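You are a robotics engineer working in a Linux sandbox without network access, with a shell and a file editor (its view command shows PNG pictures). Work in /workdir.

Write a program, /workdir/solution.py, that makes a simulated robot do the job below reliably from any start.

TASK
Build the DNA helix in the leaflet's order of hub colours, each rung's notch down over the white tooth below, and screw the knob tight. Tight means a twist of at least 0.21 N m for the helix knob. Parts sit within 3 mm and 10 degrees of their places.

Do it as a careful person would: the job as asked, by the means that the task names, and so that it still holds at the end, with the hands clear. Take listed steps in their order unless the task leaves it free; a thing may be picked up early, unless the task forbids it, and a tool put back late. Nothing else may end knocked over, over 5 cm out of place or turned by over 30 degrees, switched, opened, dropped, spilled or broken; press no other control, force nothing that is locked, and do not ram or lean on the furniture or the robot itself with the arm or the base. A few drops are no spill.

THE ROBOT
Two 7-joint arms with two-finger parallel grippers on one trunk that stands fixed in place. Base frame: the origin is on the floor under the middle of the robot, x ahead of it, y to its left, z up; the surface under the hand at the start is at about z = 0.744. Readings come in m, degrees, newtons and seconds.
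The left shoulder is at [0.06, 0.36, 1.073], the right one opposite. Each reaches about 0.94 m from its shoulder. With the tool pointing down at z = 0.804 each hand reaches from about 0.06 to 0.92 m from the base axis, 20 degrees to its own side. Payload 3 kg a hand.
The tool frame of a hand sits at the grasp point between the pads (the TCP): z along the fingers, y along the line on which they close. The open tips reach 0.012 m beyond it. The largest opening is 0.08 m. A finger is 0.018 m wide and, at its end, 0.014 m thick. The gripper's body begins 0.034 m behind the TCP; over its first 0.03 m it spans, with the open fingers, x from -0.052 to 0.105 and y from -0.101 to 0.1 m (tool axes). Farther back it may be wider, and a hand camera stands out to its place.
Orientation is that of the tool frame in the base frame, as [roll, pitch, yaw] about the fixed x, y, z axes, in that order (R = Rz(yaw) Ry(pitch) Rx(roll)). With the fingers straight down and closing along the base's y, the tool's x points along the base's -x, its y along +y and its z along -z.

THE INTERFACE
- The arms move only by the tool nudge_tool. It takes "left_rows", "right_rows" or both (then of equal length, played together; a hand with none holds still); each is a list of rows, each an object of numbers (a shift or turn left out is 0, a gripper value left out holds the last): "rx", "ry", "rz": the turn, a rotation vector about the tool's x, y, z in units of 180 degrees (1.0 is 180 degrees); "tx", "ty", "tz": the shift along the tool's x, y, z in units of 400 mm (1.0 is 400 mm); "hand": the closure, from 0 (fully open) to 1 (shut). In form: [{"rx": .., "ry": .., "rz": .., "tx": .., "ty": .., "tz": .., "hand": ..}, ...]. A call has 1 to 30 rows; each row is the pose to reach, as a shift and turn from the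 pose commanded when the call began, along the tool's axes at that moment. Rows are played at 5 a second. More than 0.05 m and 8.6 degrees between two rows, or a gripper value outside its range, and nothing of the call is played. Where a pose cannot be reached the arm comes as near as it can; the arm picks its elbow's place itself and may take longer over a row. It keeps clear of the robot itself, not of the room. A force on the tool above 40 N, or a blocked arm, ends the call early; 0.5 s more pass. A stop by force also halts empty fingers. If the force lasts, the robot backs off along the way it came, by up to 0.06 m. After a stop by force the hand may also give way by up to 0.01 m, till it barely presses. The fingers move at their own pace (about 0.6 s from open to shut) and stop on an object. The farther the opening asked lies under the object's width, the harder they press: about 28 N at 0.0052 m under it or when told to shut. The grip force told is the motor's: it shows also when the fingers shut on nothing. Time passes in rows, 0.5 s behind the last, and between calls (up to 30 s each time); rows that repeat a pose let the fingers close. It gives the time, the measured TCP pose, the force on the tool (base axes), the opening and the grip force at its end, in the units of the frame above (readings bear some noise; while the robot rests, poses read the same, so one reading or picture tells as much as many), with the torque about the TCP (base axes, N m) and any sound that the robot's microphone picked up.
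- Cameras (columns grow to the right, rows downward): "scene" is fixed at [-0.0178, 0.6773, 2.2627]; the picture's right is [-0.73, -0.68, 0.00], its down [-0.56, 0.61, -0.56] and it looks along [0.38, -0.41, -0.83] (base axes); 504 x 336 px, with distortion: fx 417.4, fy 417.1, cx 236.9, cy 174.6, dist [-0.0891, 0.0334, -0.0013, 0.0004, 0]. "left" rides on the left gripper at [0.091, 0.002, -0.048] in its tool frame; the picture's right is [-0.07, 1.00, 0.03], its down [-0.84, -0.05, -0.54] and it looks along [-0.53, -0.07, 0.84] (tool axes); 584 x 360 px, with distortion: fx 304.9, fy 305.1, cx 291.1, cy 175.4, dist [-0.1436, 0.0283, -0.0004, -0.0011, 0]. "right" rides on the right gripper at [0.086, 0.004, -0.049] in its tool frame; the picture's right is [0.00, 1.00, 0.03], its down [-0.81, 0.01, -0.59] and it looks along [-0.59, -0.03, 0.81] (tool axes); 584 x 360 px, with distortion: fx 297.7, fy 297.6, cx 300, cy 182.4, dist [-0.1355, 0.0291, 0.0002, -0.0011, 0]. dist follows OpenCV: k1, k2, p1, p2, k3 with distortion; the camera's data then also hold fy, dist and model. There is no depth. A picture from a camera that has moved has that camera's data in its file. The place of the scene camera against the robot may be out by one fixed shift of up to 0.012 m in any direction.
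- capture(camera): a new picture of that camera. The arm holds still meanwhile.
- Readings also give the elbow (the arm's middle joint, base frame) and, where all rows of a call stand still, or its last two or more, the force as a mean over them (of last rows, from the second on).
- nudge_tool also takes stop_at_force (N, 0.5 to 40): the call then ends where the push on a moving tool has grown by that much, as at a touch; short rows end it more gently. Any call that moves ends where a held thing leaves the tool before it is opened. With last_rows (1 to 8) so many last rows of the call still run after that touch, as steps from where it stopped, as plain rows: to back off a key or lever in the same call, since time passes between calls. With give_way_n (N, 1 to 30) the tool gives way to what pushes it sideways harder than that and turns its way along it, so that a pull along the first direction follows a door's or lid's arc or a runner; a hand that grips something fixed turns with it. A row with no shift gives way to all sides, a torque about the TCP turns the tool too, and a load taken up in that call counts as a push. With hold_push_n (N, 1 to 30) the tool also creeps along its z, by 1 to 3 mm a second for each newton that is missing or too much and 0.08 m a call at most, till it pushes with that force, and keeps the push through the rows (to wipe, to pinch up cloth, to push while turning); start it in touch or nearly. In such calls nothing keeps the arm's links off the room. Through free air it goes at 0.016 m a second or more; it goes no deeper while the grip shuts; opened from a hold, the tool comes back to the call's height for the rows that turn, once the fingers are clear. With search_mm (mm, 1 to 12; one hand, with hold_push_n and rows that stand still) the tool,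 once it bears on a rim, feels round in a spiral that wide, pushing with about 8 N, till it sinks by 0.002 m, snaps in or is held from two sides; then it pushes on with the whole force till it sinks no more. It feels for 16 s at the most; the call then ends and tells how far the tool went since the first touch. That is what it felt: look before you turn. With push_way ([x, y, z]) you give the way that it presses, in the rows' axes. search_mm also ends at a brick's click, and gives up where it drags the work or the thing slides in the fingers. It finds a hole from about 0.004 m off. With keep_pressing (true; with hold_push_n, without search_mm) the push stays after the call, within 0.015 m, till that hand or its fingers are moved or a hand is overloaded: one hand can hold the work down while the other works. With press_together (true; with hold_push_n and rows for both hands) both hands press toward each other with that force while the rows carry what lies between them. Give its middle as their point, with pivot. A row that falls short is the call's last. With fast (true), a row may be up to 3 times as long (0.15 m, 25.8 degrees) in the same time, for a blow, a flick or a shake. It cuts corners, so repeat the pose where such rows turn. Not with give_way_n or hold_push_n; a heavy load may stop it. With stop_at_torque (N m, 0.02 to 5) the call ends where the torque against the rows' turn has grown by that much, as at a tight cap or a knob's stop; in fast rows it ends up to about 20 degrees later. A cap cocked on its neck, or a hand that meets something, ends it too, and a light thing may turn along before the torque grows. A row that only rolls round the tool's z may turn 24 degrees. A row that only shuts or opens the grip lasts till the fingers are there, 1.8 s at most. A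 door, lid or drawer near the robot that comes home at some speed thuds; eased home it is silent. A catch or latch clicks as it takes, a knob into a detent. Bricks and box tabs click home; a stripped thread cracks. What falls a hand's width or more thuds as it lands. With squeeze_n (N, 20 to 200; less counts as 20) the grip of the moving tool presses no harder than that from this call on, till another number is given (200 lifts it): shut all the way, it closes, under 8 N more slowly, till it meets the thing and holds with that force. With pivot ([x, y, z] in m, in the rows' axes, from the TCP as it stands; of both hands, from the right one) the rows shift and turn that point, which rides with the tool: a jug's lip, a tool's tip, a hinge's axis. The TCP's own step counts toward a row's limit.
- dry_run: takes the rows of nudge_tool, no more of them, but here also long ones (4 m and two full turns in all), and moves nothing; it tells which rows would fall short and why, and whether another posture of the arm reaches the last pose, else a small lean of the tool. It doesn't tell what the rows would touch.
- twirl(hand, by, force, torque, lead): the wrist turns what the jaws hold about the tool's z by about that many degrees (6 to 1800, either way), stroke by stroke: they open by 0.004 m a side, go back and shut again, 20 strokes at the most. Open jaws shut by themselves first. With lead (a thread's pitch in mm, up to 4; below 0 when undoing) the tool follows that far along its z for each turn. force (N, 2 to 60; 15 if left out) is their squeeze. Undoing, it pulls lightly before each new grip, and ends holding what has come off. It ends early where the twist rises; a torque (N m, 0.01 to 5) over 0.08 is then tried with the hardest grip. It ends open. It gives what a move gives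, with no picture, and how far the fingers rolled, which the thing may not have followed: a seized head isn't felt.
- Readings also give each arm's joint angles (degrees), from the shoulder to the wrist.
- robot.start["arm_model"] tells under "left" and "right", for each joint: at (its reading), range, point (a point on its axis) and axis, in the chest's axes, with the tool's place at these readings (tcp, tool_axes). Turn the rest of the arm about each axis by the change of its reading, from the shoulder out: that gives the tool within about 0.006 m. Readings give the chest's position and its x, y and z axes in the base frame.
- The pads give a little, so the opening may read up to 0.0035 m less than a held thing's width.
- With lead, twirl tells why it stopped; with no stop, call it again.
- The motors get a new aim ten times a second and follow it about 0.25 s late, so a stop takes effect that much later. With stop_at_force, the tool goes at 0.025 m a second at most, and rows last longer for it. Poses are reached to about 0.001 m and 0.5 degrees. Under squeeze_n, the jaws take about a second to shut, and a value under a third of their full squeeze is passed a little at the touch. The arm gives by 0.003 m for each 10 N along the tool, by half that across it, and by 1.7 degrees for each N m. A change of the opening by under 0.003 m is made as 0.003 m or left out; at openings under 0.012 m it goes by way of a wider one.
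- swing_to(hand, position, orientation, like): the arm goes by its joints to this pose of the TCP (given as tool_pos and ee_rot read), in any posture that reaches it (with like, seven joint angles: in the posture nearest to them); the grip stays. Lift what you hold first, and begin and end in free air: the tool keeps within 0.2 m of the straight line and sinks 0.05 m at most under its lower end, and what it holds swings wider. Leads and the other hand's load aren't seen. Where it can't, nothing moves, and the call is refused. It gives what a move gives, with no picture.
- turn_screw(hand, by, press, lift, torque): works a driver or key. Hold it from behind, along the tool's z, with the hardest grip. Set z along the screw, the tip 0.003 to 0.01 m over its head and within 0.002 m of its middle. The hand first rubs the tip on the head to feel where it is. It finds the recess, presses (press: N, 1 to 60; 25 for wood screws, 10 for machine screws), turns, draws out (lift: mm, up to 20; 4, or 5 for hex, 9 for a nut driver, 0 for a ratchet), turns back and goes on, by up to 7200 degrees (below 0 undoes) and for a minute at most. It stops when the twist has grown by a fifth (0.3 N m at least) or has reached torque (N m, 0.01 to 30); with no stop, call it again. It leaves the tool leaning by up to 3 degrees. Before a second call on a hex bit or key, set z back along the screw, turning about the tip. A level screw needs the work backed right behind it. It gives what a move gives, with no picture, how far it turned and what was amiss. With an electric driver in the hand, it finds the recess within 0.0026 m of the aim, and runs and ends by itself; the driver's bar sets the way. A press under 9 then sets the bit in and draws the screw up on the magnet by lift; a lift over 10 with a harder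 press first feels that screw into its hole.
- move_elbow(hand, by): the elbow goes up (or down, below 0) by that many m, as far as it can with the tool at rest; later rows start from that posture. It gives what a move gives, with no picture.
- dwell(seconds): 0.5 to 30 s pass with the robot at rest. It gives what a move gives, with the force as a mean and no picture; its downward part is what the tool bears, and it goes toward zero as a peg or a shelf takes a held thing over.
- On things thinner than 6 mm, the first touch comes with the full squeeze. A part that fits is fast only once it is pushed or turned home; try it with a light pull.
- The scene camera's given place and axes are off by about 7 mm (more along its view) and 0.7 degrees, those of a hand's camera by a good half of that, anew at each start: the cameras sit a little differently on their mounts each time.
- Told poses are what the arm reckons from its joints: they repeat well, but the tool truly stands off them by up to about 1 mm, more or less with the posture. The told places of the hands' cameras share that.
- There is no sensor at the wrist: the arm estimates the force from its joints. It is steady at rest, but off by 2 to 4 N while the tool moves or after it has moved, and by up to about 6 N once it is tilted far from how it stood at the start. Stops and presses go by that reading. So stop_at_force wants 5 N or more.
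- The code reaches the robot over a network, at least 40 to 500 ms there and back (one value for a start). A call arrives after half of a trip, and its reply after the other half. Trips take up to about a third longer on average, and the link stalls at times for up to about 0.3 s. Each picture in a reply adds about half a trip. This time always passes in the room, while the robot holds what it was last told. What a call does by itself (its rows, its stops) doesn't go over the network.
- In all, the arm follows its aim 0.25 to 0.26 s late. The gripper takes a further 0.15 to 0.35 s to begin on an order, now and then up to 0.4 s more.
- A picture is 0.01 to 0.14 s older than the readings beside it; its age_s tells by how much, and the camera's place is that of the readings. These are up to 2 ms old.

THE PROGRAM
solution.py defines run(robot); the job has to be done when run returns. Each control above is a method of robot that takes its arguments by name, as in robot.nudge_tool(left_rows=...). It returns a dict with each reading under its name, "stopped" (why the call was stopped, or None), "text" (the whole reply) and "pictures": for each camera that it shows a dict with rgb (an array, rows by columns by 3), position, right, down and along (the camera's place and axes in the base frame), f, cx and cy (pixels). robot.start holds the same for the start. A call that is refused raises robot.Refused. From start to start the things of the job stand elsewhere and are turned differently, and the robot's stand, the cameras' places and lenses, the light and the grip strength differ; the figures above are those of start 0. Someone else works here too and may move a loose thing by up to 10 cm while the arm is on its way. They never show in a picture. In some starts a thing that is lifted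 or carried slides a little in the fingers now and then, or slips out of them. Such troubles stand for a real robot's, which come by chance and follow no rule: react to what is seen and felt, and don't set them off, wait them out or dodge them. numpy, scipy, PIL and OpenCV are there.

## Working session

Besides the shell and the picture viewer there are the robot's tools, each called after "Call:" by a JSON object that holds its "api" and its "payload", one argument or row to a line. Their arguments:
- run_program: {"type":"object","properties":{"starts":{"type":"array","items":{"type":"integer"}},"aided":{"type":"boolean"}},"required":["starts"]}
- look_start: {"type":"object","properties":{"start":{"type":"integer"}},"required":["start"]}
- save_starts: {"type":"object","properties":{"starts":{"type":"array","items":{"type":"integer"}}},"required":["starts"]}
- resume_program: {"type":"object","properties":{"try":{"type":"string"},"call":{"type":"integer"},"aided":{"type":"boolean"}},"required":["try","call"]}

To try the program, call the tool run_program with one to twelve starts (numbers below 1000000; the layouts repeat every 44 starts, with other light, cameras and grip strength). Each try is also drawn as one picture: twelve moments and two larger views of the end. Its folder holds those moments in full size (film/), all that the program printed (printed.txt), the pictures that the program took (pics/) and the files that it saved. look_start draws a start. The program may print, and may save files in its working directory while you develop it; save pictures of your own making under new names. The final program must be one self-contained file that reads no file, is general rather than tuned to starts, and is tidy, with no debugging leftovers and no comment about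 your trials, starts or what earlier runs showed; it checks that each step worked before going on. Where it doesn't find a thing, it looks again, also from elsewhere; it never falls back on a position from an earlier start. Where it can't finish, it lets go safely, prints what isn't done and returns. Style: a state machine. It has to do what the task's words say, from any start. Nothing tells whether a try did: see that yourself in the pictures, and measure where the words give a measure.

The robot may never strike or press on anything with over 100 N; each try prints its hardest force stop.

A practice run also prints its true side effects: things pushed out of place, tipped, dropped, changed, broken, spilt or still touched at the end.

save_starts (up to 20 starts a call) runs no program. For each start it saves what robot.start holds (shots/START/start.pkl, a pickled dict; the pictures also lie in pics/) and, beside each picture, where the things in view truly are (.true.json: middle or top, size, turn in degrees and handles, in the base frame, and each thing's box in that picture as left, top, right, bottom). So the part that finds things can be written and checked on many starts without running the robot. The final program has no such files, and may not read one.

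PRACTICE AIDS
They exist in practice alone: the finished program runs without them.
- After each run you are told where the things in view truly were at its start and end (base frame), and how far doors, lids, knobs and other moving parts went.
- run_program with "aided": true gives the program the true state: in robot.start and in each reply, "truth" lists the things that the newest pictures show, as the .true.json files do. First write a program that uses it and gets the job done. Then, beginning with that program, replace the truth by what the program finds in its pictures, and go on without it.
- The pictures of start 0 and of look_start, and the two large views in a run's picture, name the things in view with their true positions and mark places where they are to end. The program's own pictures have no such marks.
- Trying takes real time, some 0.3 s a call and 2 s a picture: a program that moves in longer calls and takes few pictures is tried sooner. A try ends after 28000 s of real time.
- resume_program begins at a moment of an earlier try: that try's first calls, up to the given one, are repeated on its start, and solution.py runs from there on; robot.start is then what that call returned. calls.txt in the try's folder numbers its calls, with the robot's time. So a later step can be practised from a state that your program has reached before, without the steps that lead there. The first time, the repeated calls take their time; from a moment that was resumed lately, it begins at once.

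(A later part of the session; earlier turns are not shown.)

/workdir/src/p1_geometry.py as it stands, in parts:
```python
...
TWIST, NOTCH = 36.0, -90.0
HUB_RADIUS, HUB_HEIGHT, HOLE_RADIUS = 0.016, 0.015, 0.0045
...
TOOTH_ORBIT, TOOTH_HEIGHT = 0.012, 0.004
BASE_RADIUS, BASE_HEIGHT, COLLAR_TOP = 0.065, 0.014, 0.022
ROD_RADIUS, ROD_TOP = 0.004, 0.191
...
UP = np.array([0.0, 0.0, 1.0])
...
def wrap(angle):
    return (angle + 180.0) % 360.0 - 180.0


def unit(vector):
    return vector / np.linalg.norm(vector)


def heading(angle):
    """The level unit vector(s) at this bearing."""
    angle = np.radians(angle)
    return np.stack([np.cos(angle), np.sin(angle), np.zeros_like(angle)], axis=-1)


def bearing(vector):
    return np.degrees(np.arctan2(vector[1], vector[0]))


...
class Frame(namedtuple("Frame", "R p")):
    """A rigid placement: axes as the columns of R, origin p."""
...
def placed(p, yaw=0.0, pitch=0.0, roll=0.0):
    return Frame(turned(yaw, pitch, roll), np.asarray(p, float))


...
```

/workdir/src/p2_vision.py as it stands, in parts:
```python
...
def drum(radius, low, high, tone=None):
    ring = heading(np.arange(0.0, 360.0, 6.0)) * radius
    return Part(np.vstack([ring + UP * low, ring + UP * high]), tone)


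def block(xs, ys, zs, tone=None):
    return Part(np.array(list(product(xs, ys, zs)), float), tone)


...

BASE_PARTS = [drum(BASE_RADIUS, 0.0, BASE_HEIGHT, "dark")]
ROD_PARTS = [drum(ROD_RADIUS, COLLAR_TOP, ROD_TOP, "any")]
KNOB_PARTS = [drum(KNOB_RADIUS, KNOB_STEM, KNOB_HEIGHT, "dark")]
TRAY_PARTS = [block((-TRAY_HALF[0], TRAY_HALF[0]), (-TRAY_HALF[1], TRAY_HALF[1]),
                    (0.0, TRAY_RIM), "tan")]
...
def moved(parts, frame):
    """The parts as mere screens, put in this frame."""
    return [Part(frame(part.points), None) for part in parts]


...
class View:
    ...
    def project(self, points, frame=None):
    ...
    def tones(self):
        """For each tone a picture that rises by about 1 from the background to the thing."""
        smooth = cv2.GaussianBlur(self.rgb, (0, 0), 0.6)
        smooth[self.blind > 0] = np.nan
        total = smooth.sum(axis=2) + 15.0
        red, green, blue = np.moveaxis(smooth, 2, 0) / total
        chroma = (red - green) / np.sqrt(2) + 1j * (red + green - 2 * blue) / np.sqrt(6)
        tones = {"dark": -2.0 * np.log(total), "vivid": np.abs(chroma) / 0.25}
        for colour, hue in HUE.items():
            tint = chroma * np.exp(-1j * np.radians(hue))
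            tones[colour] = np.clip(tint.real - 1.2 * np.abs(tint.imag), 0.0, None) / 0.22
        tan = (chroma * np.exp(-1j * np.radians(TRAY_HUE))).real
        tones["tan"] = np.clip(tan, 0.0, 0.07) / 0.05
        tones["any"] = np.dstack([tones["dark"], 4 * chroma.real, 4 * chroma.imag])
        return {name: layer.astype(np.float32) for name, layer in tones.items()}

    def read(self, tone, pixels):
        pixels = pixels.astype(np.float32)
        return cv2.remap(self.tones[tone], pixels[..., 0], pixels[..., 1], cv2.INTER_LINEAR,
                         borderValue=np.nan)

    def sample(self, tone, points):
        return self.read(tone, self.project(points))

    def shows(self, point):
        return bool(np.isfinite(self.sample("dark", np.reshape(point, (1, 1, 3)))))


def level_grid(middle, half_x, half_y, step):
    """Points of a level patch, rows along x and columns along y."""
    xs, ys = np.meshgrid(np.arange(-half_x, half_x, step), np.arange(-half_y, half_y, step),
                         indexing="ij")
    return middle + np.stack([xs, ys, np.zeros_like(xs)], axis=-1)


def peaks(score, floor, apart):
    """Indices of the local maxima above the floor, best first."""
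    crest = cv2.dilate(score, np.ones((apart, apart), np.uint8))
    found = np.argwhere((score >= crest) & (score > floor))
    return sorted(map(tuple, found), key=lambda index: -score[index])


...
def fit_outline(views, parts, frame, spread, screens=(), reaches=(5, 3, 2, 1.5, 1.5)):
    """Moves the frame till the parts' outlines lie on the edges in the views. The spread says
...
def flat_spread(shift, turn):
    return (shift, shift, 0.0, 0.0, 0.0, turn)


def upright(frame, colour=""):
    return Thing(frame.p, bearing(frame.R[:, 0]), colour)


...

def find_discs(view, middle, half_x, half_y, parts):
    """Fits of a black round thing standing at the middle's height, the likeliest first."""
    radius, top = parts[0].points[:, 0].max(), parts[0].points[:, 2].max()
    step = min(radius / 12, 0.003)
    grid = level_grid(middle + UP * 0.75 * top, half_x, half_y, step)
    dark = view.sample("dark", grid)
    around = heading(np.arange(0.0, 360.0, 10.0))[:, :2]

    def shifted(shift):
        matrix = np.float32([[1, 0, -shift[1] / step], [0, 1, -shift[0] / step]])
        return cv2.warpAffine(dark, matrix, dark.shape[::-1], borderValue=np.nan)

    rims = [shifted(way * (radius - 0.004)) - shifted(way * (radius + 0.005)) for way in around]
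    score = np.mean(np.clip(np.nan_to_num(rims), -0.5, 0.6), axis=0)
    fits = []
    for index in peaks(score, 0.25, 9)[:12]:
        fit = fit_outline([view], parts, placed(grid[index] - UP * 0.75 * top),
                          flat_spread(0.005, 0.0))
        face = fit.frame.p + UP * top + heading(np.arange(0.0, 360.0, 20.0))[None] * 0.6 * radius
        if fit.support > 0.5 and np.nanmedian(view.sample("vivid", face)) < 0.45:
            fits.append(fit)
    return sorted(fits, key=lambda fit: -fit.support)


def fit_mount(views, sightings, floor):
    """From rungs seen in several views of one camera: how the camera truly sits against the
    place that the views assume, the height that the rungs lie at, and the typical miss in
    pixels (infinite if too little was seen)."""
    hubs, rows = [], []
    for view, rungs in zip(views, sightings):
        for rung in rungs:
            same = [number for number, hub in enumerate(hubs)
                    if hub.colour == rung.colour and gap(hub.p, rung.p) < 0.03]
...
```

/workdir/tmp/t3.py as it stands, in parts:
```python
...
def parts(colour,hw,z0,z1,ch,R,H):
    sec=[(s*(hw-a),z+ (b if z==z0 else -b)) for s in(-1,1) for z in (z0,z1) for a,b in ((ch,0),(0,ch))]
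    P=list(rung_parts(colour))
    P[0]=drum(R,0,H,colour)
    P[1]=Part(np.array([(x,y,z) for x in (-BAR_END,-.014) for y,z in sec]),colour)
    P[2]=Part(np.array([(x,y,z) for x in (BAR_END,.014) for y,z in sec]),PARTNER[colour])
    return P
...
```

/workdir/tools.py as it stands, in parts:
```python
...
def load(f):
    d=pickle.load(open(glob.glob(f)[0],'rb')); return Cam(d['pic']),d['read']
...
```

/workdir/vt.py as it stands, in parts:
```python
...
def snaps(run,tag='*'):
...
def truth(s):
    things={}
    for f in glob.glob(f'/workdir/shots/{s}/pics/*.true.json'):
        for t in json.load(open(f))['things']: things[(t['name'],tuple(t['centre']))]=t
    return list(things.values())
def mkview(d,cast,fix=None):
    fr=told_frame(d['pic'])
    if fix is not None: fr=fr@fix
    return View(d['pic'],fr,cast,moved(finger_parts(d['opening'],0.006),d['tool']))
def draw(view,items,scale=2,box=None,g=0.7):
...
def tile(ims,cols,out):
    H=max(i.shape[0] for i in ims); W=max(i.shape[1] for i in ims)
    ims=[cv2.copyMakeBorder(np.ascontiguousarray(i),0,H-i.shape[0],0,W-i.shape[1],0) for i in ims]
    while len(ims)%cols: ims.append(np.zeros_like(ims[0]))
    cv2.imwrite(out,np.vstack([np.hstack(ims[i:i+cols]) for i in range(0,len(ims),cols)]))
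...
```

View /workdir/tmp/m1.png

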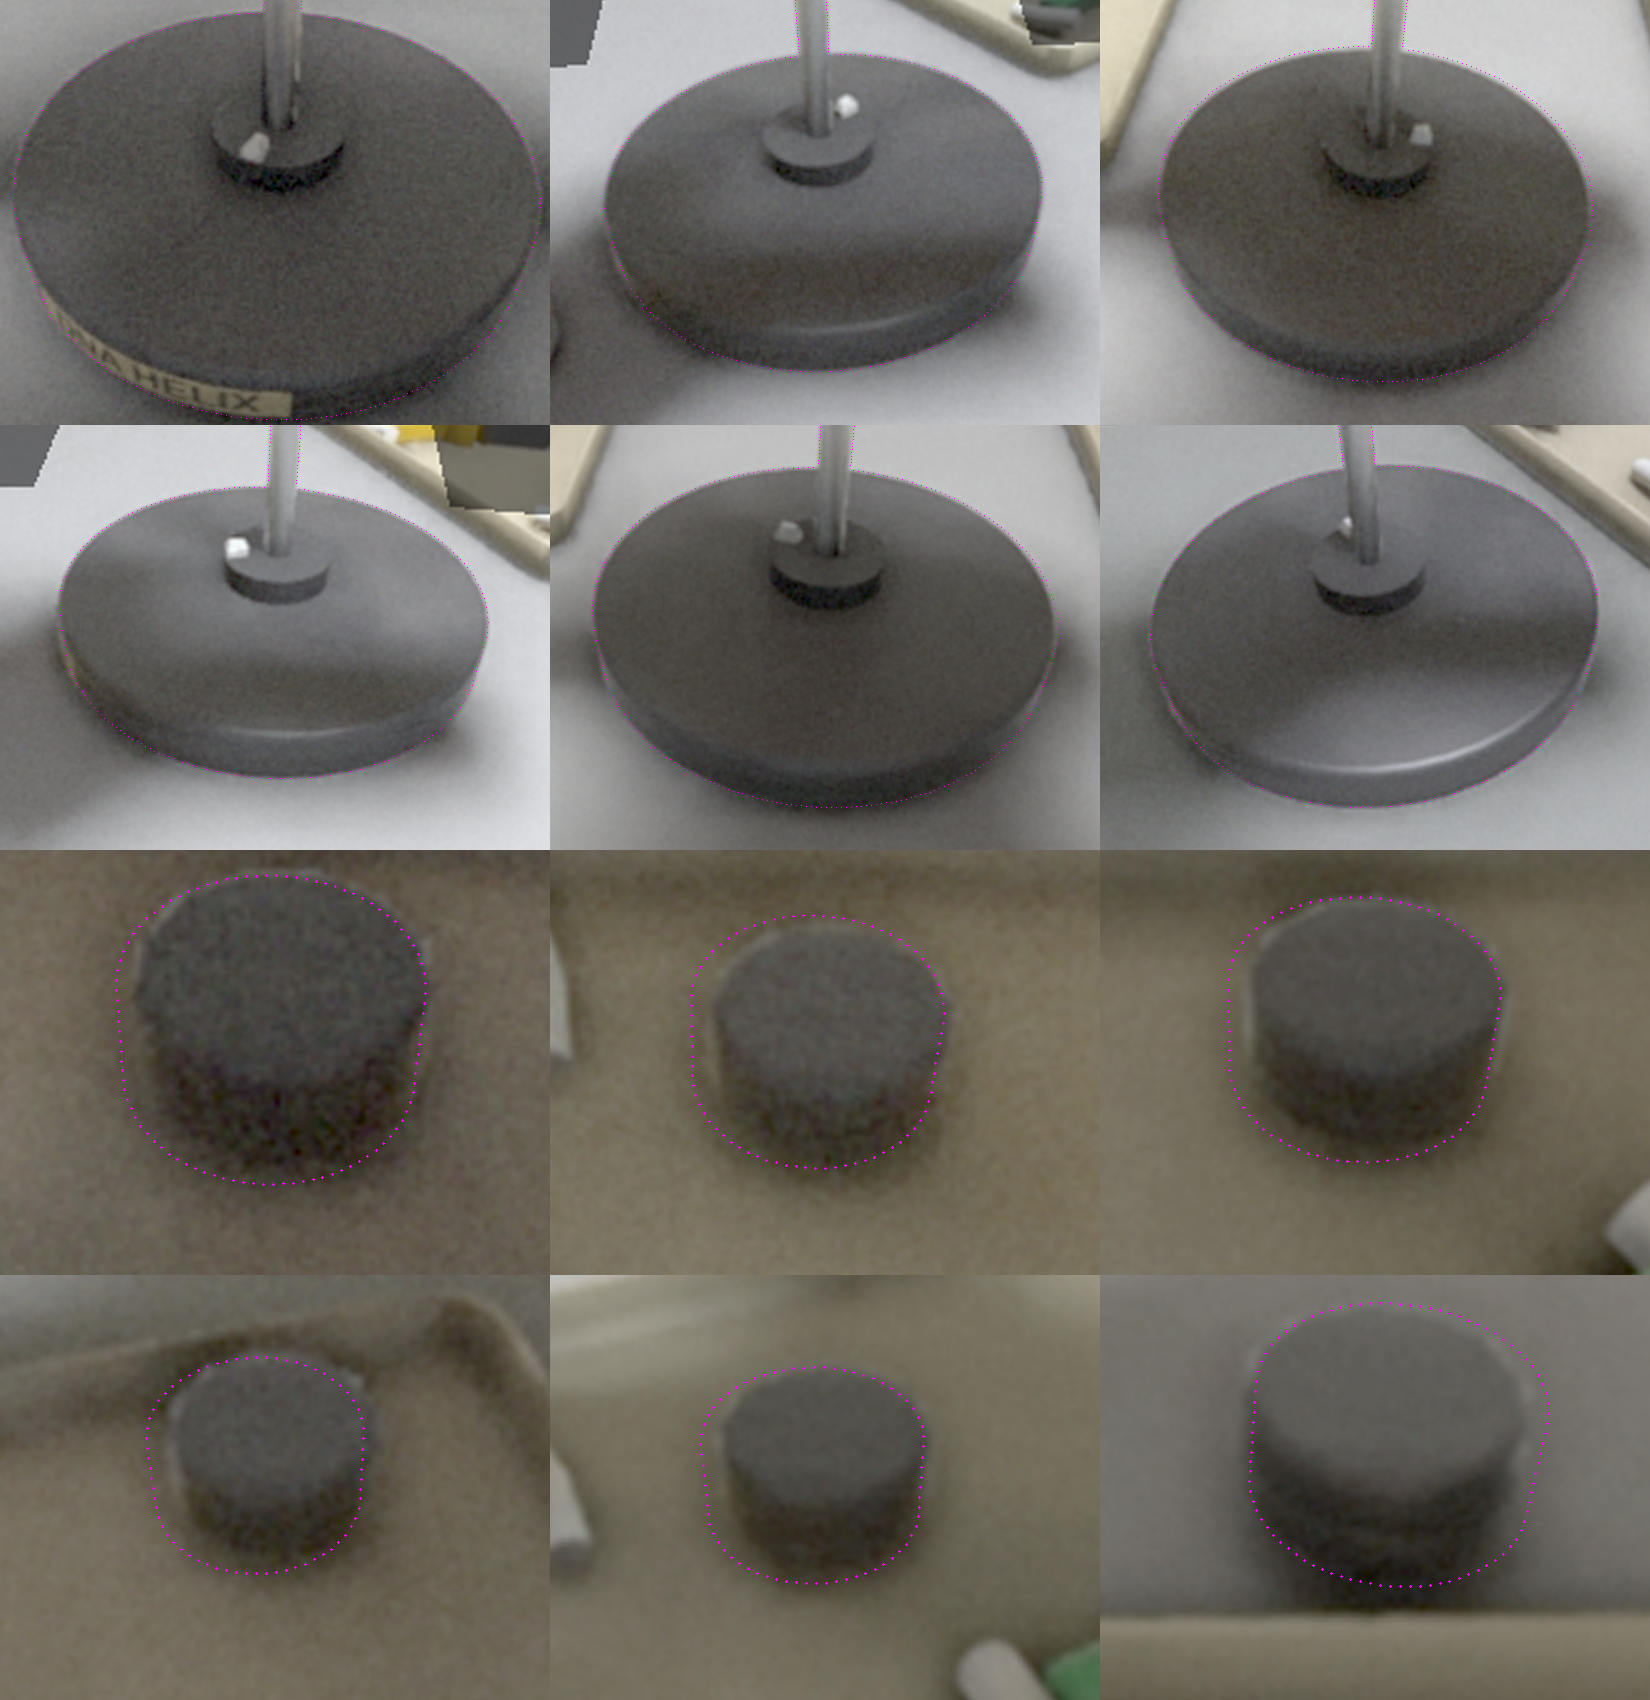

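```bash
cd /workdir && python - <<'EOF'
s=open('/workdir/src/p2_vision.py').read()
a=s.index('def find_discs('); b=s.index('def fit_mount(')
s=s[:a]+'''def find_discs(views, middle, half_x, half_y, parts):
    """Fits of a black round thing standing at the middle's height, the likeliest first."""
    radius, top = parts[0].points[:, 0].max(), parts[0].points[:, 2].max()
    step = min(radius / 10, 0.003)
    grid = level_grid(middle + UP * 0.8 * top, half_x + 2 * radius, half_y + 2 * radius, step)
    around = heading(np.arange(0.0, 360.0, 15.0))

    def shifted(layer, shift):
        matrix = np.float32([[1, 0, -shift[1] / step], [0, 1, -shift[0] / step]])
        return cv2.warpAffine(layer, matrix, layer.shape[::-1], borderValue=np.nan)

    total, count = np.zeros(grid.shape[:2]), np.full(grid.shape[:2], 2.0)
    for view in views:
        black, vivid = view.sample("black", grid), view.sample("vivid", grid)
        for way in around:
            inside, outside = way * (radius - 0.005), way * (radius + 0.006)
            rim = np.clip(shifted(black, inside) - shifted(black, outside), -0.6, 0.6)
            rim -= shifted(vivid, inside) > 0.5
            total += np.nan_to_num(rim)
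            count += np.isfinite(rim)
    score = total / np.maximum(count, len(around))
    fits = []
    for index in peaks(score, 0.3, int(radius / step))[:6]:
        fit = fit_outline(views, parts, placed(grid[index] - UP * 0.8 * top),
                          flat_spread(0.005, 0.0))
        if fit.support > 0.35:
            fits.append(fit._replace(support=fit.support * score[index]))
    return sorted(fits, key=lambda fit: -fit.support)


def find_trays(views, middle, half_x, half_y):
    """The trays on the table at the middle's height."""
    step = 0.004
    length, width = (2 * half / step for half in TRAY_HALF)
    hints = []
    for yaw in np.arange(0.0, 180.0, 4.0):
        reach = np.hypot(half_x, half_y)
        grid = placed(middle + UP * TRAY_RIM, yaw)(level_grid(np.zeros(3), reach, reach, step))
        layers = np.array([view.sample("tan", grid) - 0.6 for view in views])
        tan = np.nansum(layers, axis=0) / np.maximum(np.isfinite(layers).sum(axis=0), 1)
        inner, edge, outer = (cv2.boxFilter(tan, -1, (round(width + grow), round(length + grow)),
                                            normalize=False) for grow in (-8, 0, 8))
        score = (2 * edge - inner - outer) / (16 * (length + width))
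        hints += [(score[index], placed(grid[index] - UP * TRAY_RIM, yaw))
                  for index in peaks(score, 0.2, 25)]
    trays = []
    for _, frame in sorted(hints, key=lambda hint: -hint[0]):
        if len(trays) < 2 and all(gap(tray.p, frame.p) > 0.2 for tray in trays):
            trays.append(upright(fit_outline(views, TRAY_PARTS, frame,
                                             flat_spread(0.01, 3.0)).frame))
    return trays


def find_tooth(views, foot):
    """The yaw of the bare stand, from the white tooth on its collar; None if none shows."""
    yaws = np.arange(0.0, 360.0, 2.0)
    scores, frames = [], []
    for view in views:
        frame = fit_outline([view], BASE_PARTS + ROD_PARTS, placed(foot),
                            flat_spread(0.002, 0.0)).frame
        ring = frame(heading(yaws + NOTCH) * TOOTH_ORBIT + UP * (COLLAR_TOP + 0.6 * TOOTH_HEIGHT))
        light = -view.sample("dark", ring[None])[0]
        sight = ring - view.frame.p
        aside = np.cross(sight, frame.p - view.frame.p)[:, 2] / np.linalg.norm(sight[:, :2], axis=1)
        behind = np.linalg.norm(sight[:, :2], axis=1) > gap(frame.p, view.frame.p)
        light[behind & (np.abs(aside) < ROD_RADIUS + 0.002)] = np.nan
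        scores.append(light - np.nanmedian(light))
        frames.append(frame)
    score = np.nansum(scores, axis=0) / np.maximum(np.isfinite(scores).sum(axis=0), 1)
    score = gaussian_filter1d(score, 3.0, mode="wrap")
    if not score.max() > 0.5:
        return None
    yaw = yaws[np.argmax(score)]
    fits = [fit_outline([view], TOOTH_PARTS, frame @ placed(np.zeros(3), yaw),
                        (0.0, 0.0, 0.001, 0.0, 0.0, 6.0), moved(ROD_PARTS, frame), (3, 2, 1.5, 1.5))
            for view, frame in zip(views, frames)]
    turns = [wrap(upright(fit.frame).yaw - yaw) for fit in fits]
    return wrap(yaw + np.average(turns, weights=[fit.seen * fit.support + 1e-6 for fit in fits]))


'''+s[b:]
s=s.replace('''BASE_PARTS = [drum(BASE_RADIUS, 0.0, BASE_HEIGHT, "dark")]''','''BASE_PARTS = [drum(BASE_RADIUS, 0.0, BASE_HEIGHT, "black")]
TOOTH_PARTS = [block((-0.002, 0.002), (-TOOTH_ORBIT - 0.002, -TOOTH_ORBIT + 0.002),
                     (COLLAR_TOP, COLLAR_TOP + TOOTH_HEIGHT), "light")]''')
s=s.replace('''KNOB_PARTS = [drum(KNOB_RADIUS, KNOB_STEM, KNOB_HEIGHT, "dark")]''','''KNOB_PARTS = [drum(KNOB_RADIUS - 0.0012, KNOB_STEM, KNOB_HEIGHT, "black")]''')
s=s.replace('''        tones["any"] =''','''        tones["black"], tones["light"] = tones["dark"] - 0.4 * tones["tan"], -tones["dark"]
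        tones["any"] =''')
open('/workdir/src/p2_vision.py','w').write(s)
EOF
cat > tmp/t6.py <<'EOF'
exec(open('/workdir/vt.py').read())
C=pickle.load(open('tmp/cal.pkl','rb'))
for s in (1,2,4,5,9,24):
    S=snaps(f'010_start{s}'); T={t['name']:t for t in truth(s)}
    st=T['helix stand']; kn=T['helix knob']; z=st['foot_top_z'][0]
    def V(tags,cal=True,hand=None): return [mkview(d,C[s,d['hand']][2],Frame(*C[s,d['hand']][0]) if cal else None) for d in S if d['name'][4:] in tags and hand in (None,d['hand'])]
    for name,vs,zz in (('raw',V(['survey'],False),0.744),('cal',V(['survey']),z),('knob',V(['knob']),z)):
        t0=time.time(); m=np.array([0.68,-0.08,zz])
        A=find_discs(vs,m,0.3,0.6,BASE_PARTS); B=find_discs(vs,m+UP*.004,0.3,0.6,KNOB_PARTS); R=find_trays(vs,m,0.3,0.6) if name!='knob' else []
        tr=[t for k,t in T.items() if 'tray' in k]
        o=[]
        for r in R:
            t=min(tr,key=lambda t:gap(t['centre'],r.p)); o.append(f"{gap(t['centre'],r.p)*1000:.0f}/{wrap(2*(r.yaw-t['yaw']))/2:.1f}")
        print(s,name,'stand',[f"{gap(f.frame.p,st['centre'])*1000:.0f}/{f.support:.2f}" for f in A],'knob',[f"{gap(f.frame.p,kn['centre'])*1000:.1f}/{f.support:.2f}" for f in B],'trays',o,f'{time.time()-t0:.1f}')
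    for h in ('left','right'):
        vs=V(['stand','collar'],hand=h)
        if vs:
            foot=np.array([*st['centre'][:2],C[s,h][1]-.004])
            y=[find_tooth(x,foot) for x in [vs]+[[v] for v in vs]]
            print('   tooth',h,[None if a is None else round(wrap(a-st['yaw']),1) for a in y],st['yaw'])
EOF
python tmp/t6.py 2>&1 | grep -v Warn
```

```text
1 raw stand [] knob ['3.4/0.25', '636.3/0.21', '434.6/0.20'] trays ['5/0.5', '1/-0.1'] 0.9
1 cal stand ['1/0.32'] knob ['1.0/0.31', '634.7/0.21', '439.8/0.18'] trays ['2/0.4', '4/0.2'] 0.9
1 knob stand [] knob ['1.7/0.34'] trays [] 0.2
   tooth right [np.float64(-6.0), np.float64(-8.3), np.float64(-4.4), np.float64(-7.1)] -98.0
2 raw stand ['3/0.24'] knob ['1.6/0.26', '381.0/0.23'] trays ['520/-9.2', '5/-0.0'] 0.9
2 cal stand ['3/0.29'] knob ['3.6/0.37'] trays ['514/-8.9', '4/-1.1'] 0.9
2 knob stand [] knob ['4.5/0.33'] trays [] 0.2
   tooth left [np.float64(1.3), None, np.float64(1.3), np.float64(-0.6)] 25.0
   tooth right [np.float64(3.2), np.float64(-2.9), np.float64(3.8), np.float64(9.7)] 25.0
4 raw stand ['8/0.20'] knob ['10.8/0.33', '428.9/0.23', '738.3/0.17'] trays ['4/0.0', '10/-0.0'] 0.9
4 cal stand ['1/0.47'] knob ['2.5/0.35', '2.2/0.23', '740.9/0.19', '430.8/0.17'] trays ['2/0.0', '2/-0.2'] 0.8
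4 knob stand [] knob ['2.3/0.32'] trays [] 0.2
   tooth left [np.float64(-9.5), None, np.float64(-8.0), np.float64(-23.9)] 168.0
   tooth right [np.float64(-9.9), None, np.float64(-10.2), np.float64(-9.4)] 168.0
5 raw stand [] knob ['12.1/0.32', '11.8/0.25', '12.0/0.25', '12.1/0.25', '12.1/0.25', '11.0/0.25'] trays ['8/-0.6', '477/-79.9'] 0.9
5 cal stand ['3/0.35'] knob ['3.6/0.30', '3.9/0.28', '4.2/0.28', '4.5/0.28', '3.1/0.28', '3.9/0.28'] trays ['3/-0.3', '2/-0.2'] 0.9
5 knob stand [] knob ['2.2/0.28', '295.1/0.15'] trays [] 0.2
   tooth left [None, None, None, np.float64(-74.0)] 84.0
   tooth right [np.float64(8.3), np.float64(8.3), None, None] 84.0
9 raw stand ['4/0.26'] knob ['3.5/0.35', '3.5/0.35', '3.5/0.35', '3.2/0.35', '3.5/0.32', '3.5/0.32'] trays ['3/0.2', '492/1.4'] 0.8
9 cal stand ['2/0.34'] knob ['6.4/0.35', '6.0/0.32', '6.1/0.32', '5.9/0.30', '5.8/0.28', '6.0/0.28'] trays ['4/0.4', '494/1.3'] 0.9
9 knob stand [] knob ['3.6/0.35'] trays [] 0.2
   tooth right [np.float64(7.0), np.float64(0.8), np.float64(9.7), np.float64(26.7)] -21.0
24 raw stand ['4/0.16'] knob ['7.0/0.48', '7.1/0.46', '208.9/0.22'] trays ['3/-0.0', '527/-10.8'] 0.8
24 cal stand ['0/0.52'] knob ['4.1/0.46', '4.1/0.46', '2.2/0.35', '25.2/0.19', '490.5/0.16'] trays ['1/0.1', '533/-10.9'] 0.9
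24 knob stand [] knob [] trays [] 0.2
   tooth right [np.float64(5.4), np.float64(-6.2), np.float64(12.4), np.float64(23.7)] -48.0
```

```bash
cd /workdir && cat > tmp/t7.py <<'EOF'
exec(open('/workdir/vt.py').read())
C=pickle.load(open('tmp/cal.pkl','rb'))
ims=[]
for s in (1,2,4,5,9,24):
    S=snaps(f'010_start{s}'); T={t['name']:t for t in truth(s)}
    st=T['helix stand']; z=st['foot_top_z'][0]
    for d in S:
        h=d['hand']
        if d['name'][4:] not in ('stand','collar') or h!='right': continue
        v=mkview(d,C[s,h][2],Frame(*C[s,h][0]))
        foot=np.array([*st['centre'][:2],C[s,h][1]-.004])
        f=fit_outline([v],BASE_PARTS+ROD_PARTS,placed(foot,st['yaw']),flat_spread(.002,0))
        c=v.project(f.frame.p+UP*.02); x0,y0=int(c[0]-30),int(c[1]-26)
        P=TOOTH_PARTS+[drum(.016,COLLAR_TOP,COLLAR_TOP,'any')]+ROD_PARTS
        ims.append(draw(v,[(f.frame,[p],()) for p in P],5,(x0,y0,x0+60,y0+52),0.5))
tile(ims,6,'tmp/m1.png')
EOF
python tmp/t7.py; grep -n "truth" runs/008_start0/printed.txt | tail -8
```

```text
95:   truth [0.72, -0.011, 0.926] -145.0 1 [0.915, 0.937]
96:   truth [0.72, -0.011, 0.839] 179.0 0 [0.744, 0.935]
99:   truth [0.698, 0.009, 0.771] -148.0 161 [0.752, 0.79]
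100:   truth [0.72, -0.011, 0.839] 179.0 0 [0.744, 0.935]
102:   truth [0.698, 0.009, 0.771] -148.0 161 [0.752, 0.79]
103:   truth [0.72, -0.011, 0.839] 179.0 0 [0.744, 0.935]
106:   truth [0.72, -0.011, 0.782] -143.0 4 [0.77, 0.794]
107:   truth [0.72, -0.011, 0.839] 179.0 0 [0.744, 0.935]
```

View /workdir/tmp/m1.png

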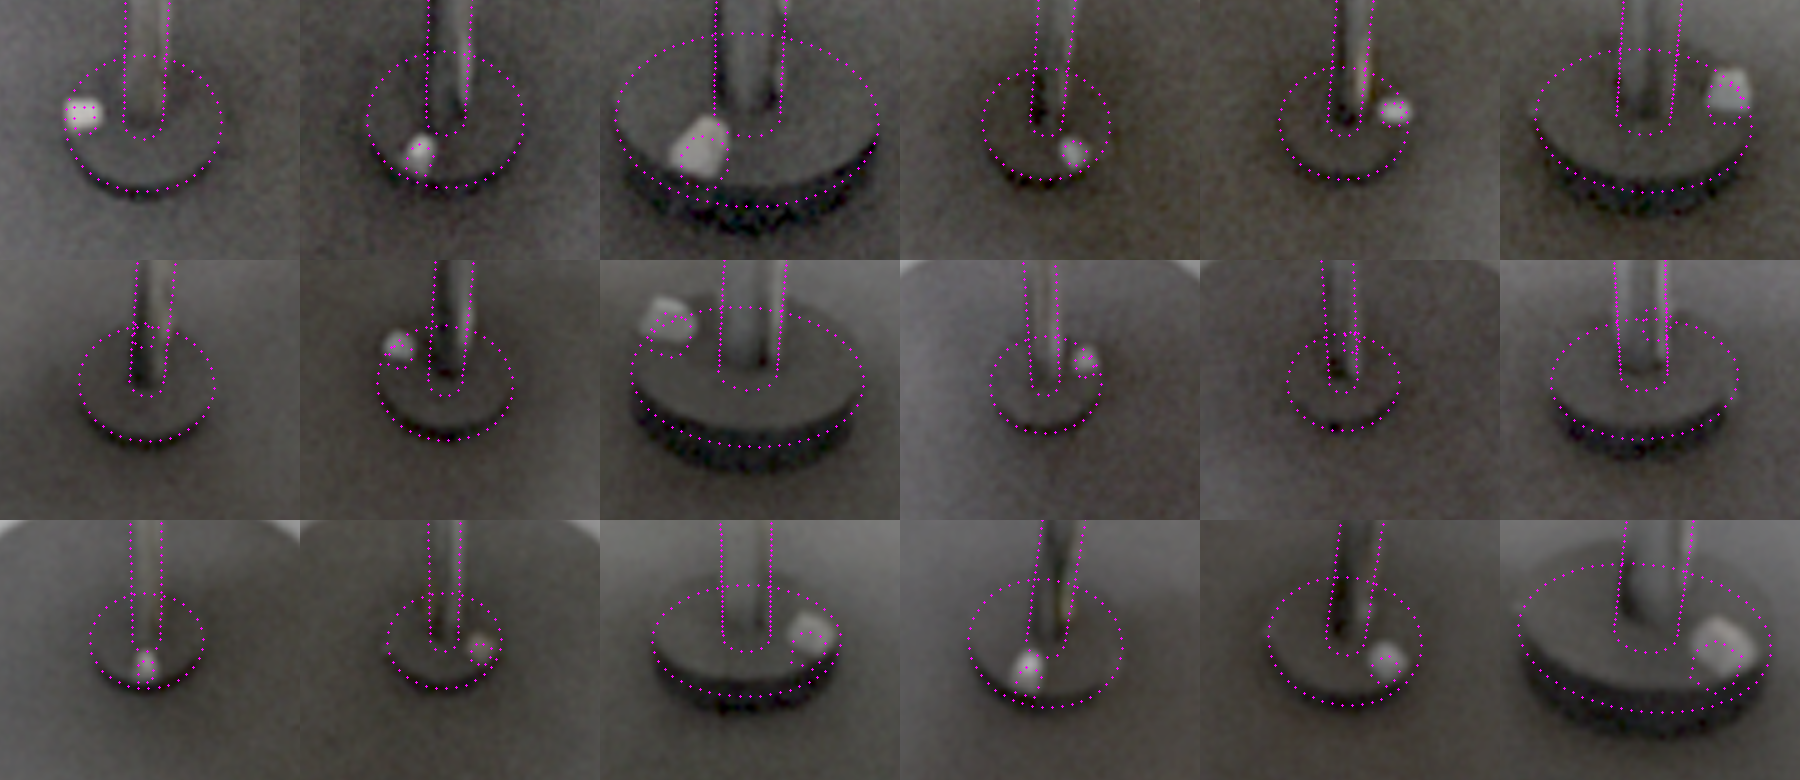

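```bash
cd /workdir && python - <<'EOF'
s=open('/workdir/src/p1_geometry.py').read()
s=s.replace("BASE_RADIUS, BASE_HEIGHT, COLLAR_TOP = 0.065, 0.014, 0.022","BASE_RADIUS, BASE_HEIGHT, COLLAR_TOP = 0.0648, 0.0145, 0.026")
open('/workdir/src/p1_geometry.py','w').write(s)
s=open('/workdir/src/p2_vision.py').read()
a=s.index('def find_tooth('); b=s.index('def fit_mount(')
s=s[:a]+'''def find_tooth(views, foot):
    """The yaw of the bare stand, from the white tooth on its collar; None if none shows."""
    yaws = np.arange(0.0, 360.0)
    orbits = TOOTH_ORBIT + np.linspace(-0.002, 0.002, 5)[:, None, None]
    scores = []
    for view in views:
        frame = fit_outline([view], STAND_PARTS, placed(foot), (0.002, 0.002, 0.001, 0, 0, 0)).frame
        ring = frame(heading(yaws + NOTCH) * orbits + UP * (COLLAR_TOP + TOOTH_HEIGHT / 2))
        light = np.exp(-view.sample("dark", ring) / 2).mean(axis=0)
        sight = unit((frame.p - view.frame.p) * (1, 1, 0))
        spokes = ring[2] - frame.p
        light[(spokes @ sight > 0) & (np.abs(np.cross(spokes, sight)[:, 2]) < 0.0065)] = np.nan
        scores.append(light / np.nanmedian(light) - 1)
    score = np.nansum(scores, axis=0) / np.maximum(np.isfinite(scores).sum(axis=0), 1)
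    best = np.argmax(gaussian_filter1d(score, 5.0, mode="wrap"))
    if not score[best] > 0.4:
        return None
    around = np.arange(-30, 31)
    weights = np.clip(score[(best + around) % 360] / score[best] - 0.3, 0.0, 0.4)
    return wrap(yaws[best] + np.average(around, weights=weights))


'''+s[b:]
a=s.index('TOOTH_PARTS = '); b=s.index('ROD_PARTS = ')
s=s[:a]+s[b:]
s=s.replace('KNOB_PARTS = [','STAND_PARTS = BASE_PARTS + ROD_PARTS + [drum(HUB_RADIUS, COLLAR_TOP, COLLAR_TOP, "any")]\nKNOB_PARTS = [')
s=s.replace('''tones["black"], tones["light"] = tones["dark"] - 0.4 * tones["tan"], -tones["dark"]''','''tones["black"] = tones["dark"] - 0.4 * tones["tan"]''')
open('/workdir/src/p2_vision.py','w').write(s)
EOF
python tmp/t6.py 2>&1 | grep tooth | sed 's/np.float64//g'
cat > tmp/t8.py <<'EOF'
exec(open('/workdir/vt.py').read())
C=pickle.load(open('tmp/cal.pkl','rb'))
ims=[]
for s in (1,2,4,5,9,24):
    S=snaps(f'010_start{s}'); T={t['name']:t for t in truth(s)}
    z=T['helix stand']['foot_top_z'][0]
    for d in S:
        if d['name'][4:]!='survey': continue
        h=d['hand']; v=mkview(d,C[s,h][2],Frame(*C[s,h][0]))
        g=level_grid(np.array([0.68,-0.08,z+.016]),0.36,0.66,0.003)
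        px=v.project(g).astype(np.float32)
        im=cv2.remap(np.clip(255*(v.rgb/255)**.7,0,255).astype(np.uint8),px[...,0],px[...,1],1)[::-1,::-1,::-1]
        tn=np.nan_to_num(v.sample('tan',g))[::-1,::-1]
        ims+= [im,np.dstack([(tn*180).astype(np.uint8)]*3)]
tile(ims,4,'tmp/m1.png')
EOF
python tmp/t8.py
```

```text
   tooth right [(-0.3), (0.9), (-0.8), (-0.9)] -98.0
   tooth left [(-3.3), None, (-2.4), (-4.5)] 25.0
   tooth right [(-3.0), (-3.0), (-3.8), (-2.1)] 25.0
   tooth left [(0.7), (-0.1), (1.3), (1.1)] 168.0
   tooth right [(1.0), None, (1.6), (1.1)] 168.0
   tooth left [None, None, None, (-81.0)] 84.0
   tooth right [(-1.0), (-1.0), None, None] 84.0
   tooth right [(1.8), (1.8), (0.2), (4.4)] -21.0
   tooth right [(0.0), (-2.6), (1.4), (3.3)] -48.0
```

View /workdir/tmp/m1.png

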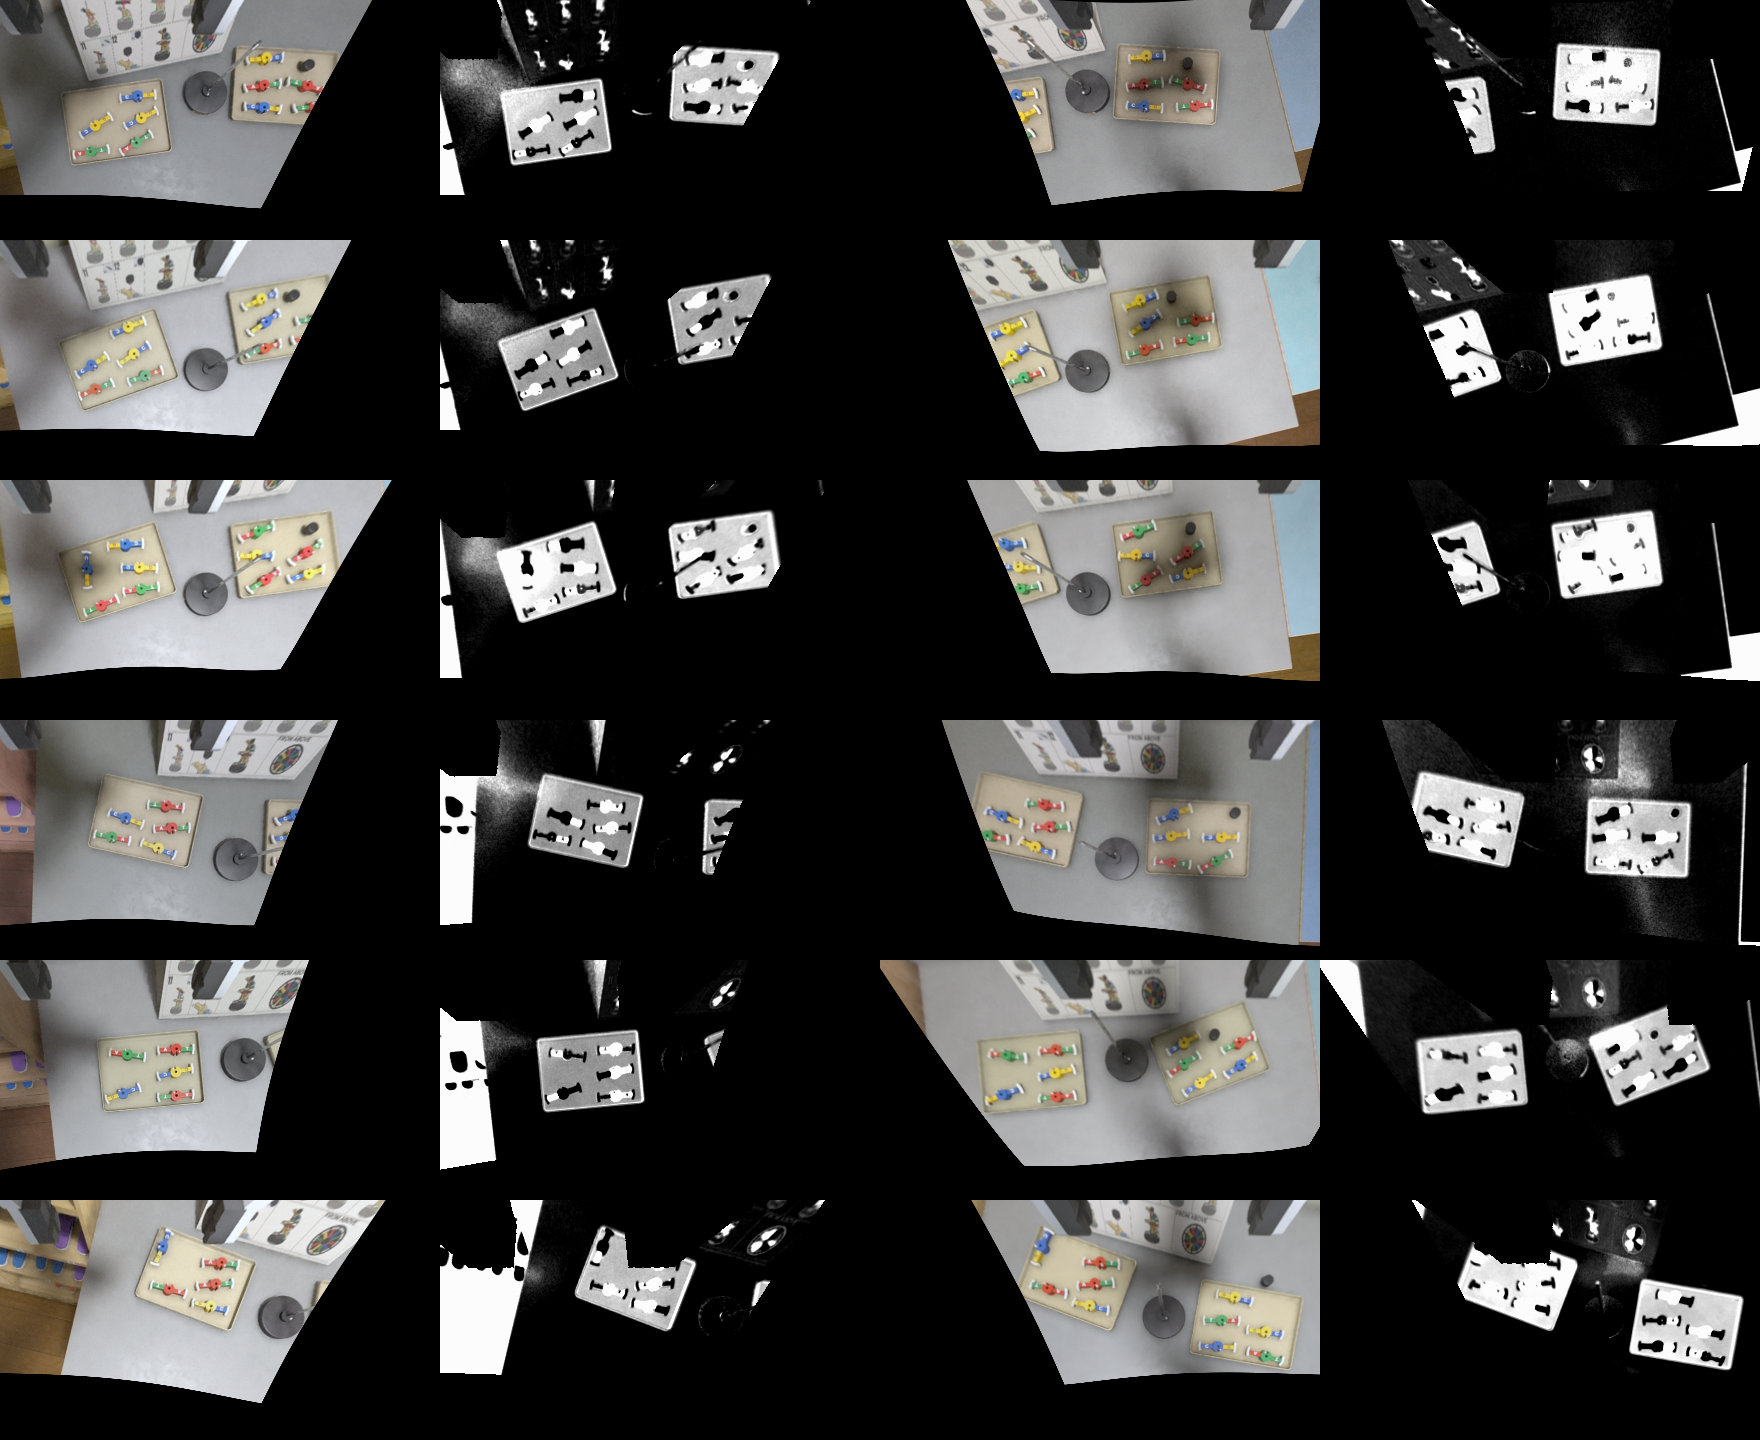

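```bash
cd /workdir && python - <<'EOF'
s=open('/workdir/src/p2_vision.py').read()
s=s.replace('''        layers = np.array([view.sample("tan", grid) - 0.6 for view in views])
''','''        layers = np.sign([view.sample("tan", grid) - 0.45 for view in views])
''')
s=s.replace("for index in peaks(score, 0.2, 25)]","for index in peaks(score, 0.45, 25)]")
a=s.index('def find_discs('); b=s.index('def find_trays(')
s=s[:a]+'''def find_discs(views, middle, half_x, half_y, parts):
    """Places of a black round thing standing at the middle's height, the likeliest first."""
    radius, top = parts[0].points[:, 0].max(), parts[0].points[:, 2].max()
    step = min(radius / 10, 0.003)
    grid = level_grid(middle + UP * 0.8 * top, half_x + 2 * radius, half_y + 2 * radius, step)
    around = heading(np.arange(0.0, 360.0, 15.0))

    def shifted(layer, shift):
        matrix = np.float32([[1, 0, -shift[1] / step], [0, 1, -shift[0] / step]])
        return cv2.warpAffine(layer, matrix, layer.shape[::-1], borderValue=np.nan)

    total, count = np.zeros(grid.shape[:2]), np.zeros(grid.shape[:2])
    for view in views:
        black, vivid = view.sample("black", grid), view.sample("vivid", grid)
        for way in around:
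            inside, outside = way * (0.95 * radius - 0.005), way * (1.03 * radius + 0.005)
            rim = np.tanh(2.0 * (shifted(black, inside) - shifted(black, outside)))
            rim -= shifted(vivid, inside) > 0.5
            total += np.nan_to_num(rim)
            count += np.isfinite(rim)
    score = cv2.GaussianBlur(total / np.maximum(count, len(around)), (0, 0), 1.0)
    found = []
    for index in peaks(score, 0.35, int(2 * radius / step))[:8]:
        fit = fit_outline(views, parts, placed(grid[index] - UP * 0.8 * top),
                          flat_spread(0.005, 0.0))
        if fit.support > 0.3:
            found.append((fit.support * score[index], fit.frame.p))
    return [(place,_) for _, place in sorted(found, key=lambda item: -item[0])]


'''+s[b:]
open('/workdir/src/p2_vision.py','w').write(s)
s=open('tmp/t6.py').read()
s=s.replace("""[f"{gap(f.frame.p,st['centre'])*1000:.0f}/{f.support:.2f}" for f in A]""","""[f"{gap(f,st['centre'])*1000:.0f}/{q:.2f}" for f,q in A]""").replace("""[f"{gap(f.frame.p,kn['centre'])*1000:.1f}/{f.support:.2f}" for f in B]""","""[f"{gap(f,kn['centre'])*1000:.1f}/{q:.2f}" for f,q in B]""")
s=s[:s.index("    for h in ('left'")]
open('tmp/t6.py','w').write(s)
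EOF
python tmp/t6.py 2>&1 | grep -v Warn
cat > tmp/t9.py <<'EOF'
exec(open('/workdir/vt.py').read())
C=pickle.load(open('tmp/cal.pkl','rb'))
for TOOTH_HEIGHT in (0.004,0.0055,0.007):
  E=[]
  for s in (1,2,4,5,9,24):
    S=snaps(f'010_start{s}'); st={t['name']:t for t in truth(s)}['helix stand']
    for d in S:
        h=d['hand']
        if d['name'][4:] not in ('stand','collar'): continue
        v=mkview(d,C[s,h][2],Frame(*C[s,h][0])); foot=np.array([*st['centre'][:2],C[s,h][1]-.004])
        y=find_tooth([v],foot)
        if y is not None: E.append((int(wrap(st['yaw']-90-bearing(v.frame.p-foot))),round(float(wrap(y-st['yaw'])),1)))
  print(TOOTH_HEIGHT,sorted(E))
EOF
python tmp/t9.py
```

```text
1 raw stand [] knob ['4.0/0.38', '636.1/0.38', '658.2/0.36', '640.1/0.36', '445.2/0.31', '615.4/0.28', '479.8/0.25'] trays ['5/0.5', '1/-0.1'] 0.9
1 cal stand ['1/0.48', '221/0.12'] knob ['1.0/0.49', '658.3/0.36', '639.2/0.36', '634.5/0.33', '477.8/0.23'] trays ['2/0.4', '4/0.2'] 0.9
1 knob stand [] knob ['18.6/0.30', '20.2/0.22'] trays [] 0.2
2 raw stand ['3/0.37'] knob ['1.3/0.39', '389.6/0.33', '559.6/0.28', '611.7/0.17'] trays ['520/-9.2', '4/-0.3'] 0.9
2 cal stand ['3/0.49'] knob ['3.6/0.59', '462.7/0.22', '615.3/0.19'] trays ['514/-8.9', '4/-1.1'] 0.8
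2 knob stand [] knob ['4.5/0.54'] trays [] 0.2
4 raw stand ['8/0.33'] knob ['10.6/0.50', '429.1/0.36', '738.3/0.29', '360.4/0.21'] trays ['4/0.0', '10/-0.0'] 0.8
4 cal stand ['1/0.66'] knob ['2.5/0.57', '740.2/0.34', '429.3/0.30'] trays ['2/0.0', '2/-0.2'] 0.8
4 knob stand [] knob [] trays [] 0.2
5 raw stand ['6/0.19', '298/0.16'] knob ['10.1/0.54', '383.2/0.41', '637.6/0.27', '276.9/0.20'] trays ['8/-0.6', '2/0.0'] 0.8
5 cal stand ['3/0.44'] knob ['3.8/0.58', '627.7/0.26', '333.6/0.26'] trays ['3/-0.3', '2/-0.2'] 0.8
5 knob stand [] knob ['294.5/0.26'] trays [] 0.2
9 raw stand ['4/0.44'] knob ['2.7/0.62', '478.6/0.27', '542.0/0.26'] trays ['1/0.5', '3/0.2'] 0.8
9 cal stand ['2/0.52'] knob ['5.3/0.62', '185.1/0.29', '302.7/0.28', '545.2/0.24', '484.0/0.23'] trays ['4/0.4', '1/0.3'] 0.8
9 knob stand [] knob [] trays [] 0.2
24 raw stand ['4/0.29'] knob ['375.1/0.48', '209.0/0.36', '483.2/0.32', '360.2/0.30', '228.8/0.28', '277.9/0.19'] trays ['3/-0.0', '533/-10.7'] 0.9
24 cal stand ['0/0.74'] knob ['382.8/0.37', '209.5/0.32', '25.2/0.32', '491.0/0.31', '394.1/0.23', '304.7/0.18'] trays ['1/0.1', '533/-10.9'] 0.9
24 knob stand [] knob [] trays [] 0.2
0.004 [(-160, -81.0), (-113, 1.1), (-112, 1.6), (-83, 0.9), (-79, 1.1), (-79, 1.3), (-23, -0.9), (-23, -0.8), (-18, -0.1), (-10, -2.6), (-1, 1.8), (39, -3.0), (48, 3.3), (49, 1.4), (58, 0.2), (58, 4.4), (98, -2.1), (100, -3.8), (106, -1.0), (136, -2.4), (137, -4.5)]
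0.0055 [(-160, -81.0), (-113, 4.3), (-112, 3.6), (-83, 2.9), (-79, 3.9), (-79, 5.8), (-23, -0.2), (-23, 0.5), (-18, 0.5), (-10, -2.1), (-1, 1.8), (39, -4.2), (48, 0.8), (49, -0.4), (58, -1.8), (58, 0.7), (98, -5.6), (100, -5.9), (106, -2.8), (136, -3.6), (137, -6.0)]
0.007 [(-160, -74.5), (-113, 7.7), (-112, 5.7), (-101, -0.9), (-83, 4.9), (-79, 6.4), (-79, 10.3), (-23, 0.6), (-23, 1.7), (-18, 1.3), (-10, -1.7), (-1, 1.7), (39, -5.3), (48, -1.5), (49, -2.1), (58, -3.7), (58, -2.5), (98, -9.2), (100, -8.0), (106, -4.8), (136, -4.9), (137, -8.0)]
```

```bash
cd /workdir && cat > tmp/t10.py <<'EOF'
exec(open('/workdir/vt.py').read())
C=pickle.load(open('tmp/cal.pkl','rb'))
ims=[]
for s in (1,2,4,5,9,24):
    S=snaps(f'010_start{s}'); kn={t['name']:t for t in truth(s)}['helix knob']; print(kn['size'],kn['foot_top_z'],kn['centre'])
    n=0
    for d in S:
        h=d['hand']
        if h!='right' or d['name'][4:] not in ('survey','knob','cal'): continue
        v=mkview(d,C[s,h][2],Frame(*C[s,h][0])); fr=placed([*kn['centre'][:2],C[s,h][1]-(0.004 if s==24 else 0)])
        if not v.shows(fr.p) or (n>=5 and d['name'][4:]!='knob'): continue
        n+=1
        c=v.project(fr.p+UP*.012); k=int(0.03*v.focal[0]/np.linalg.norm(fr.p-v.frame.p)); x0,y0=max(int(c[0]-k),0),max(int(c[1]-k),0)
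        sc=max(3,int(120/k))
        ims.append(cv2.resize(np.ascontiguousarray(draw(v,[(fr,KNOB_PARTS,())],sc,(x0,y0,x0+2*k,y0+2*k),0.55)),(240,240)))
    while len(ims)%6: ims.append(np.zeros_like(ims[0]))
tile(ims,6,'tmp/m1.png')
EOF
python tmp/t10.py
```

```text
[0.032, 0.032, 0.021] [0.745, 0.766] [0.845, -0.343, 0.755]
[0.032, 0.032, 0.021] [0.744, 0.765] [0.866, -0.299, 0.754]
[0.032, 0.032, 0.021] [0.753, 0.774] [0.891, -0.352, 0.764]
[0.032, 0.032, 0.021] [0.737, 0.758] [0.759, -0.487, 0.748]
[0.032, 0.032, 0.021] [0.754, 0.775] [0.815, -0.425, 0.764]
[0.032, 0.032, 0.021] [0.74, 0.761] [0.796, -0.584, 0.75]
```

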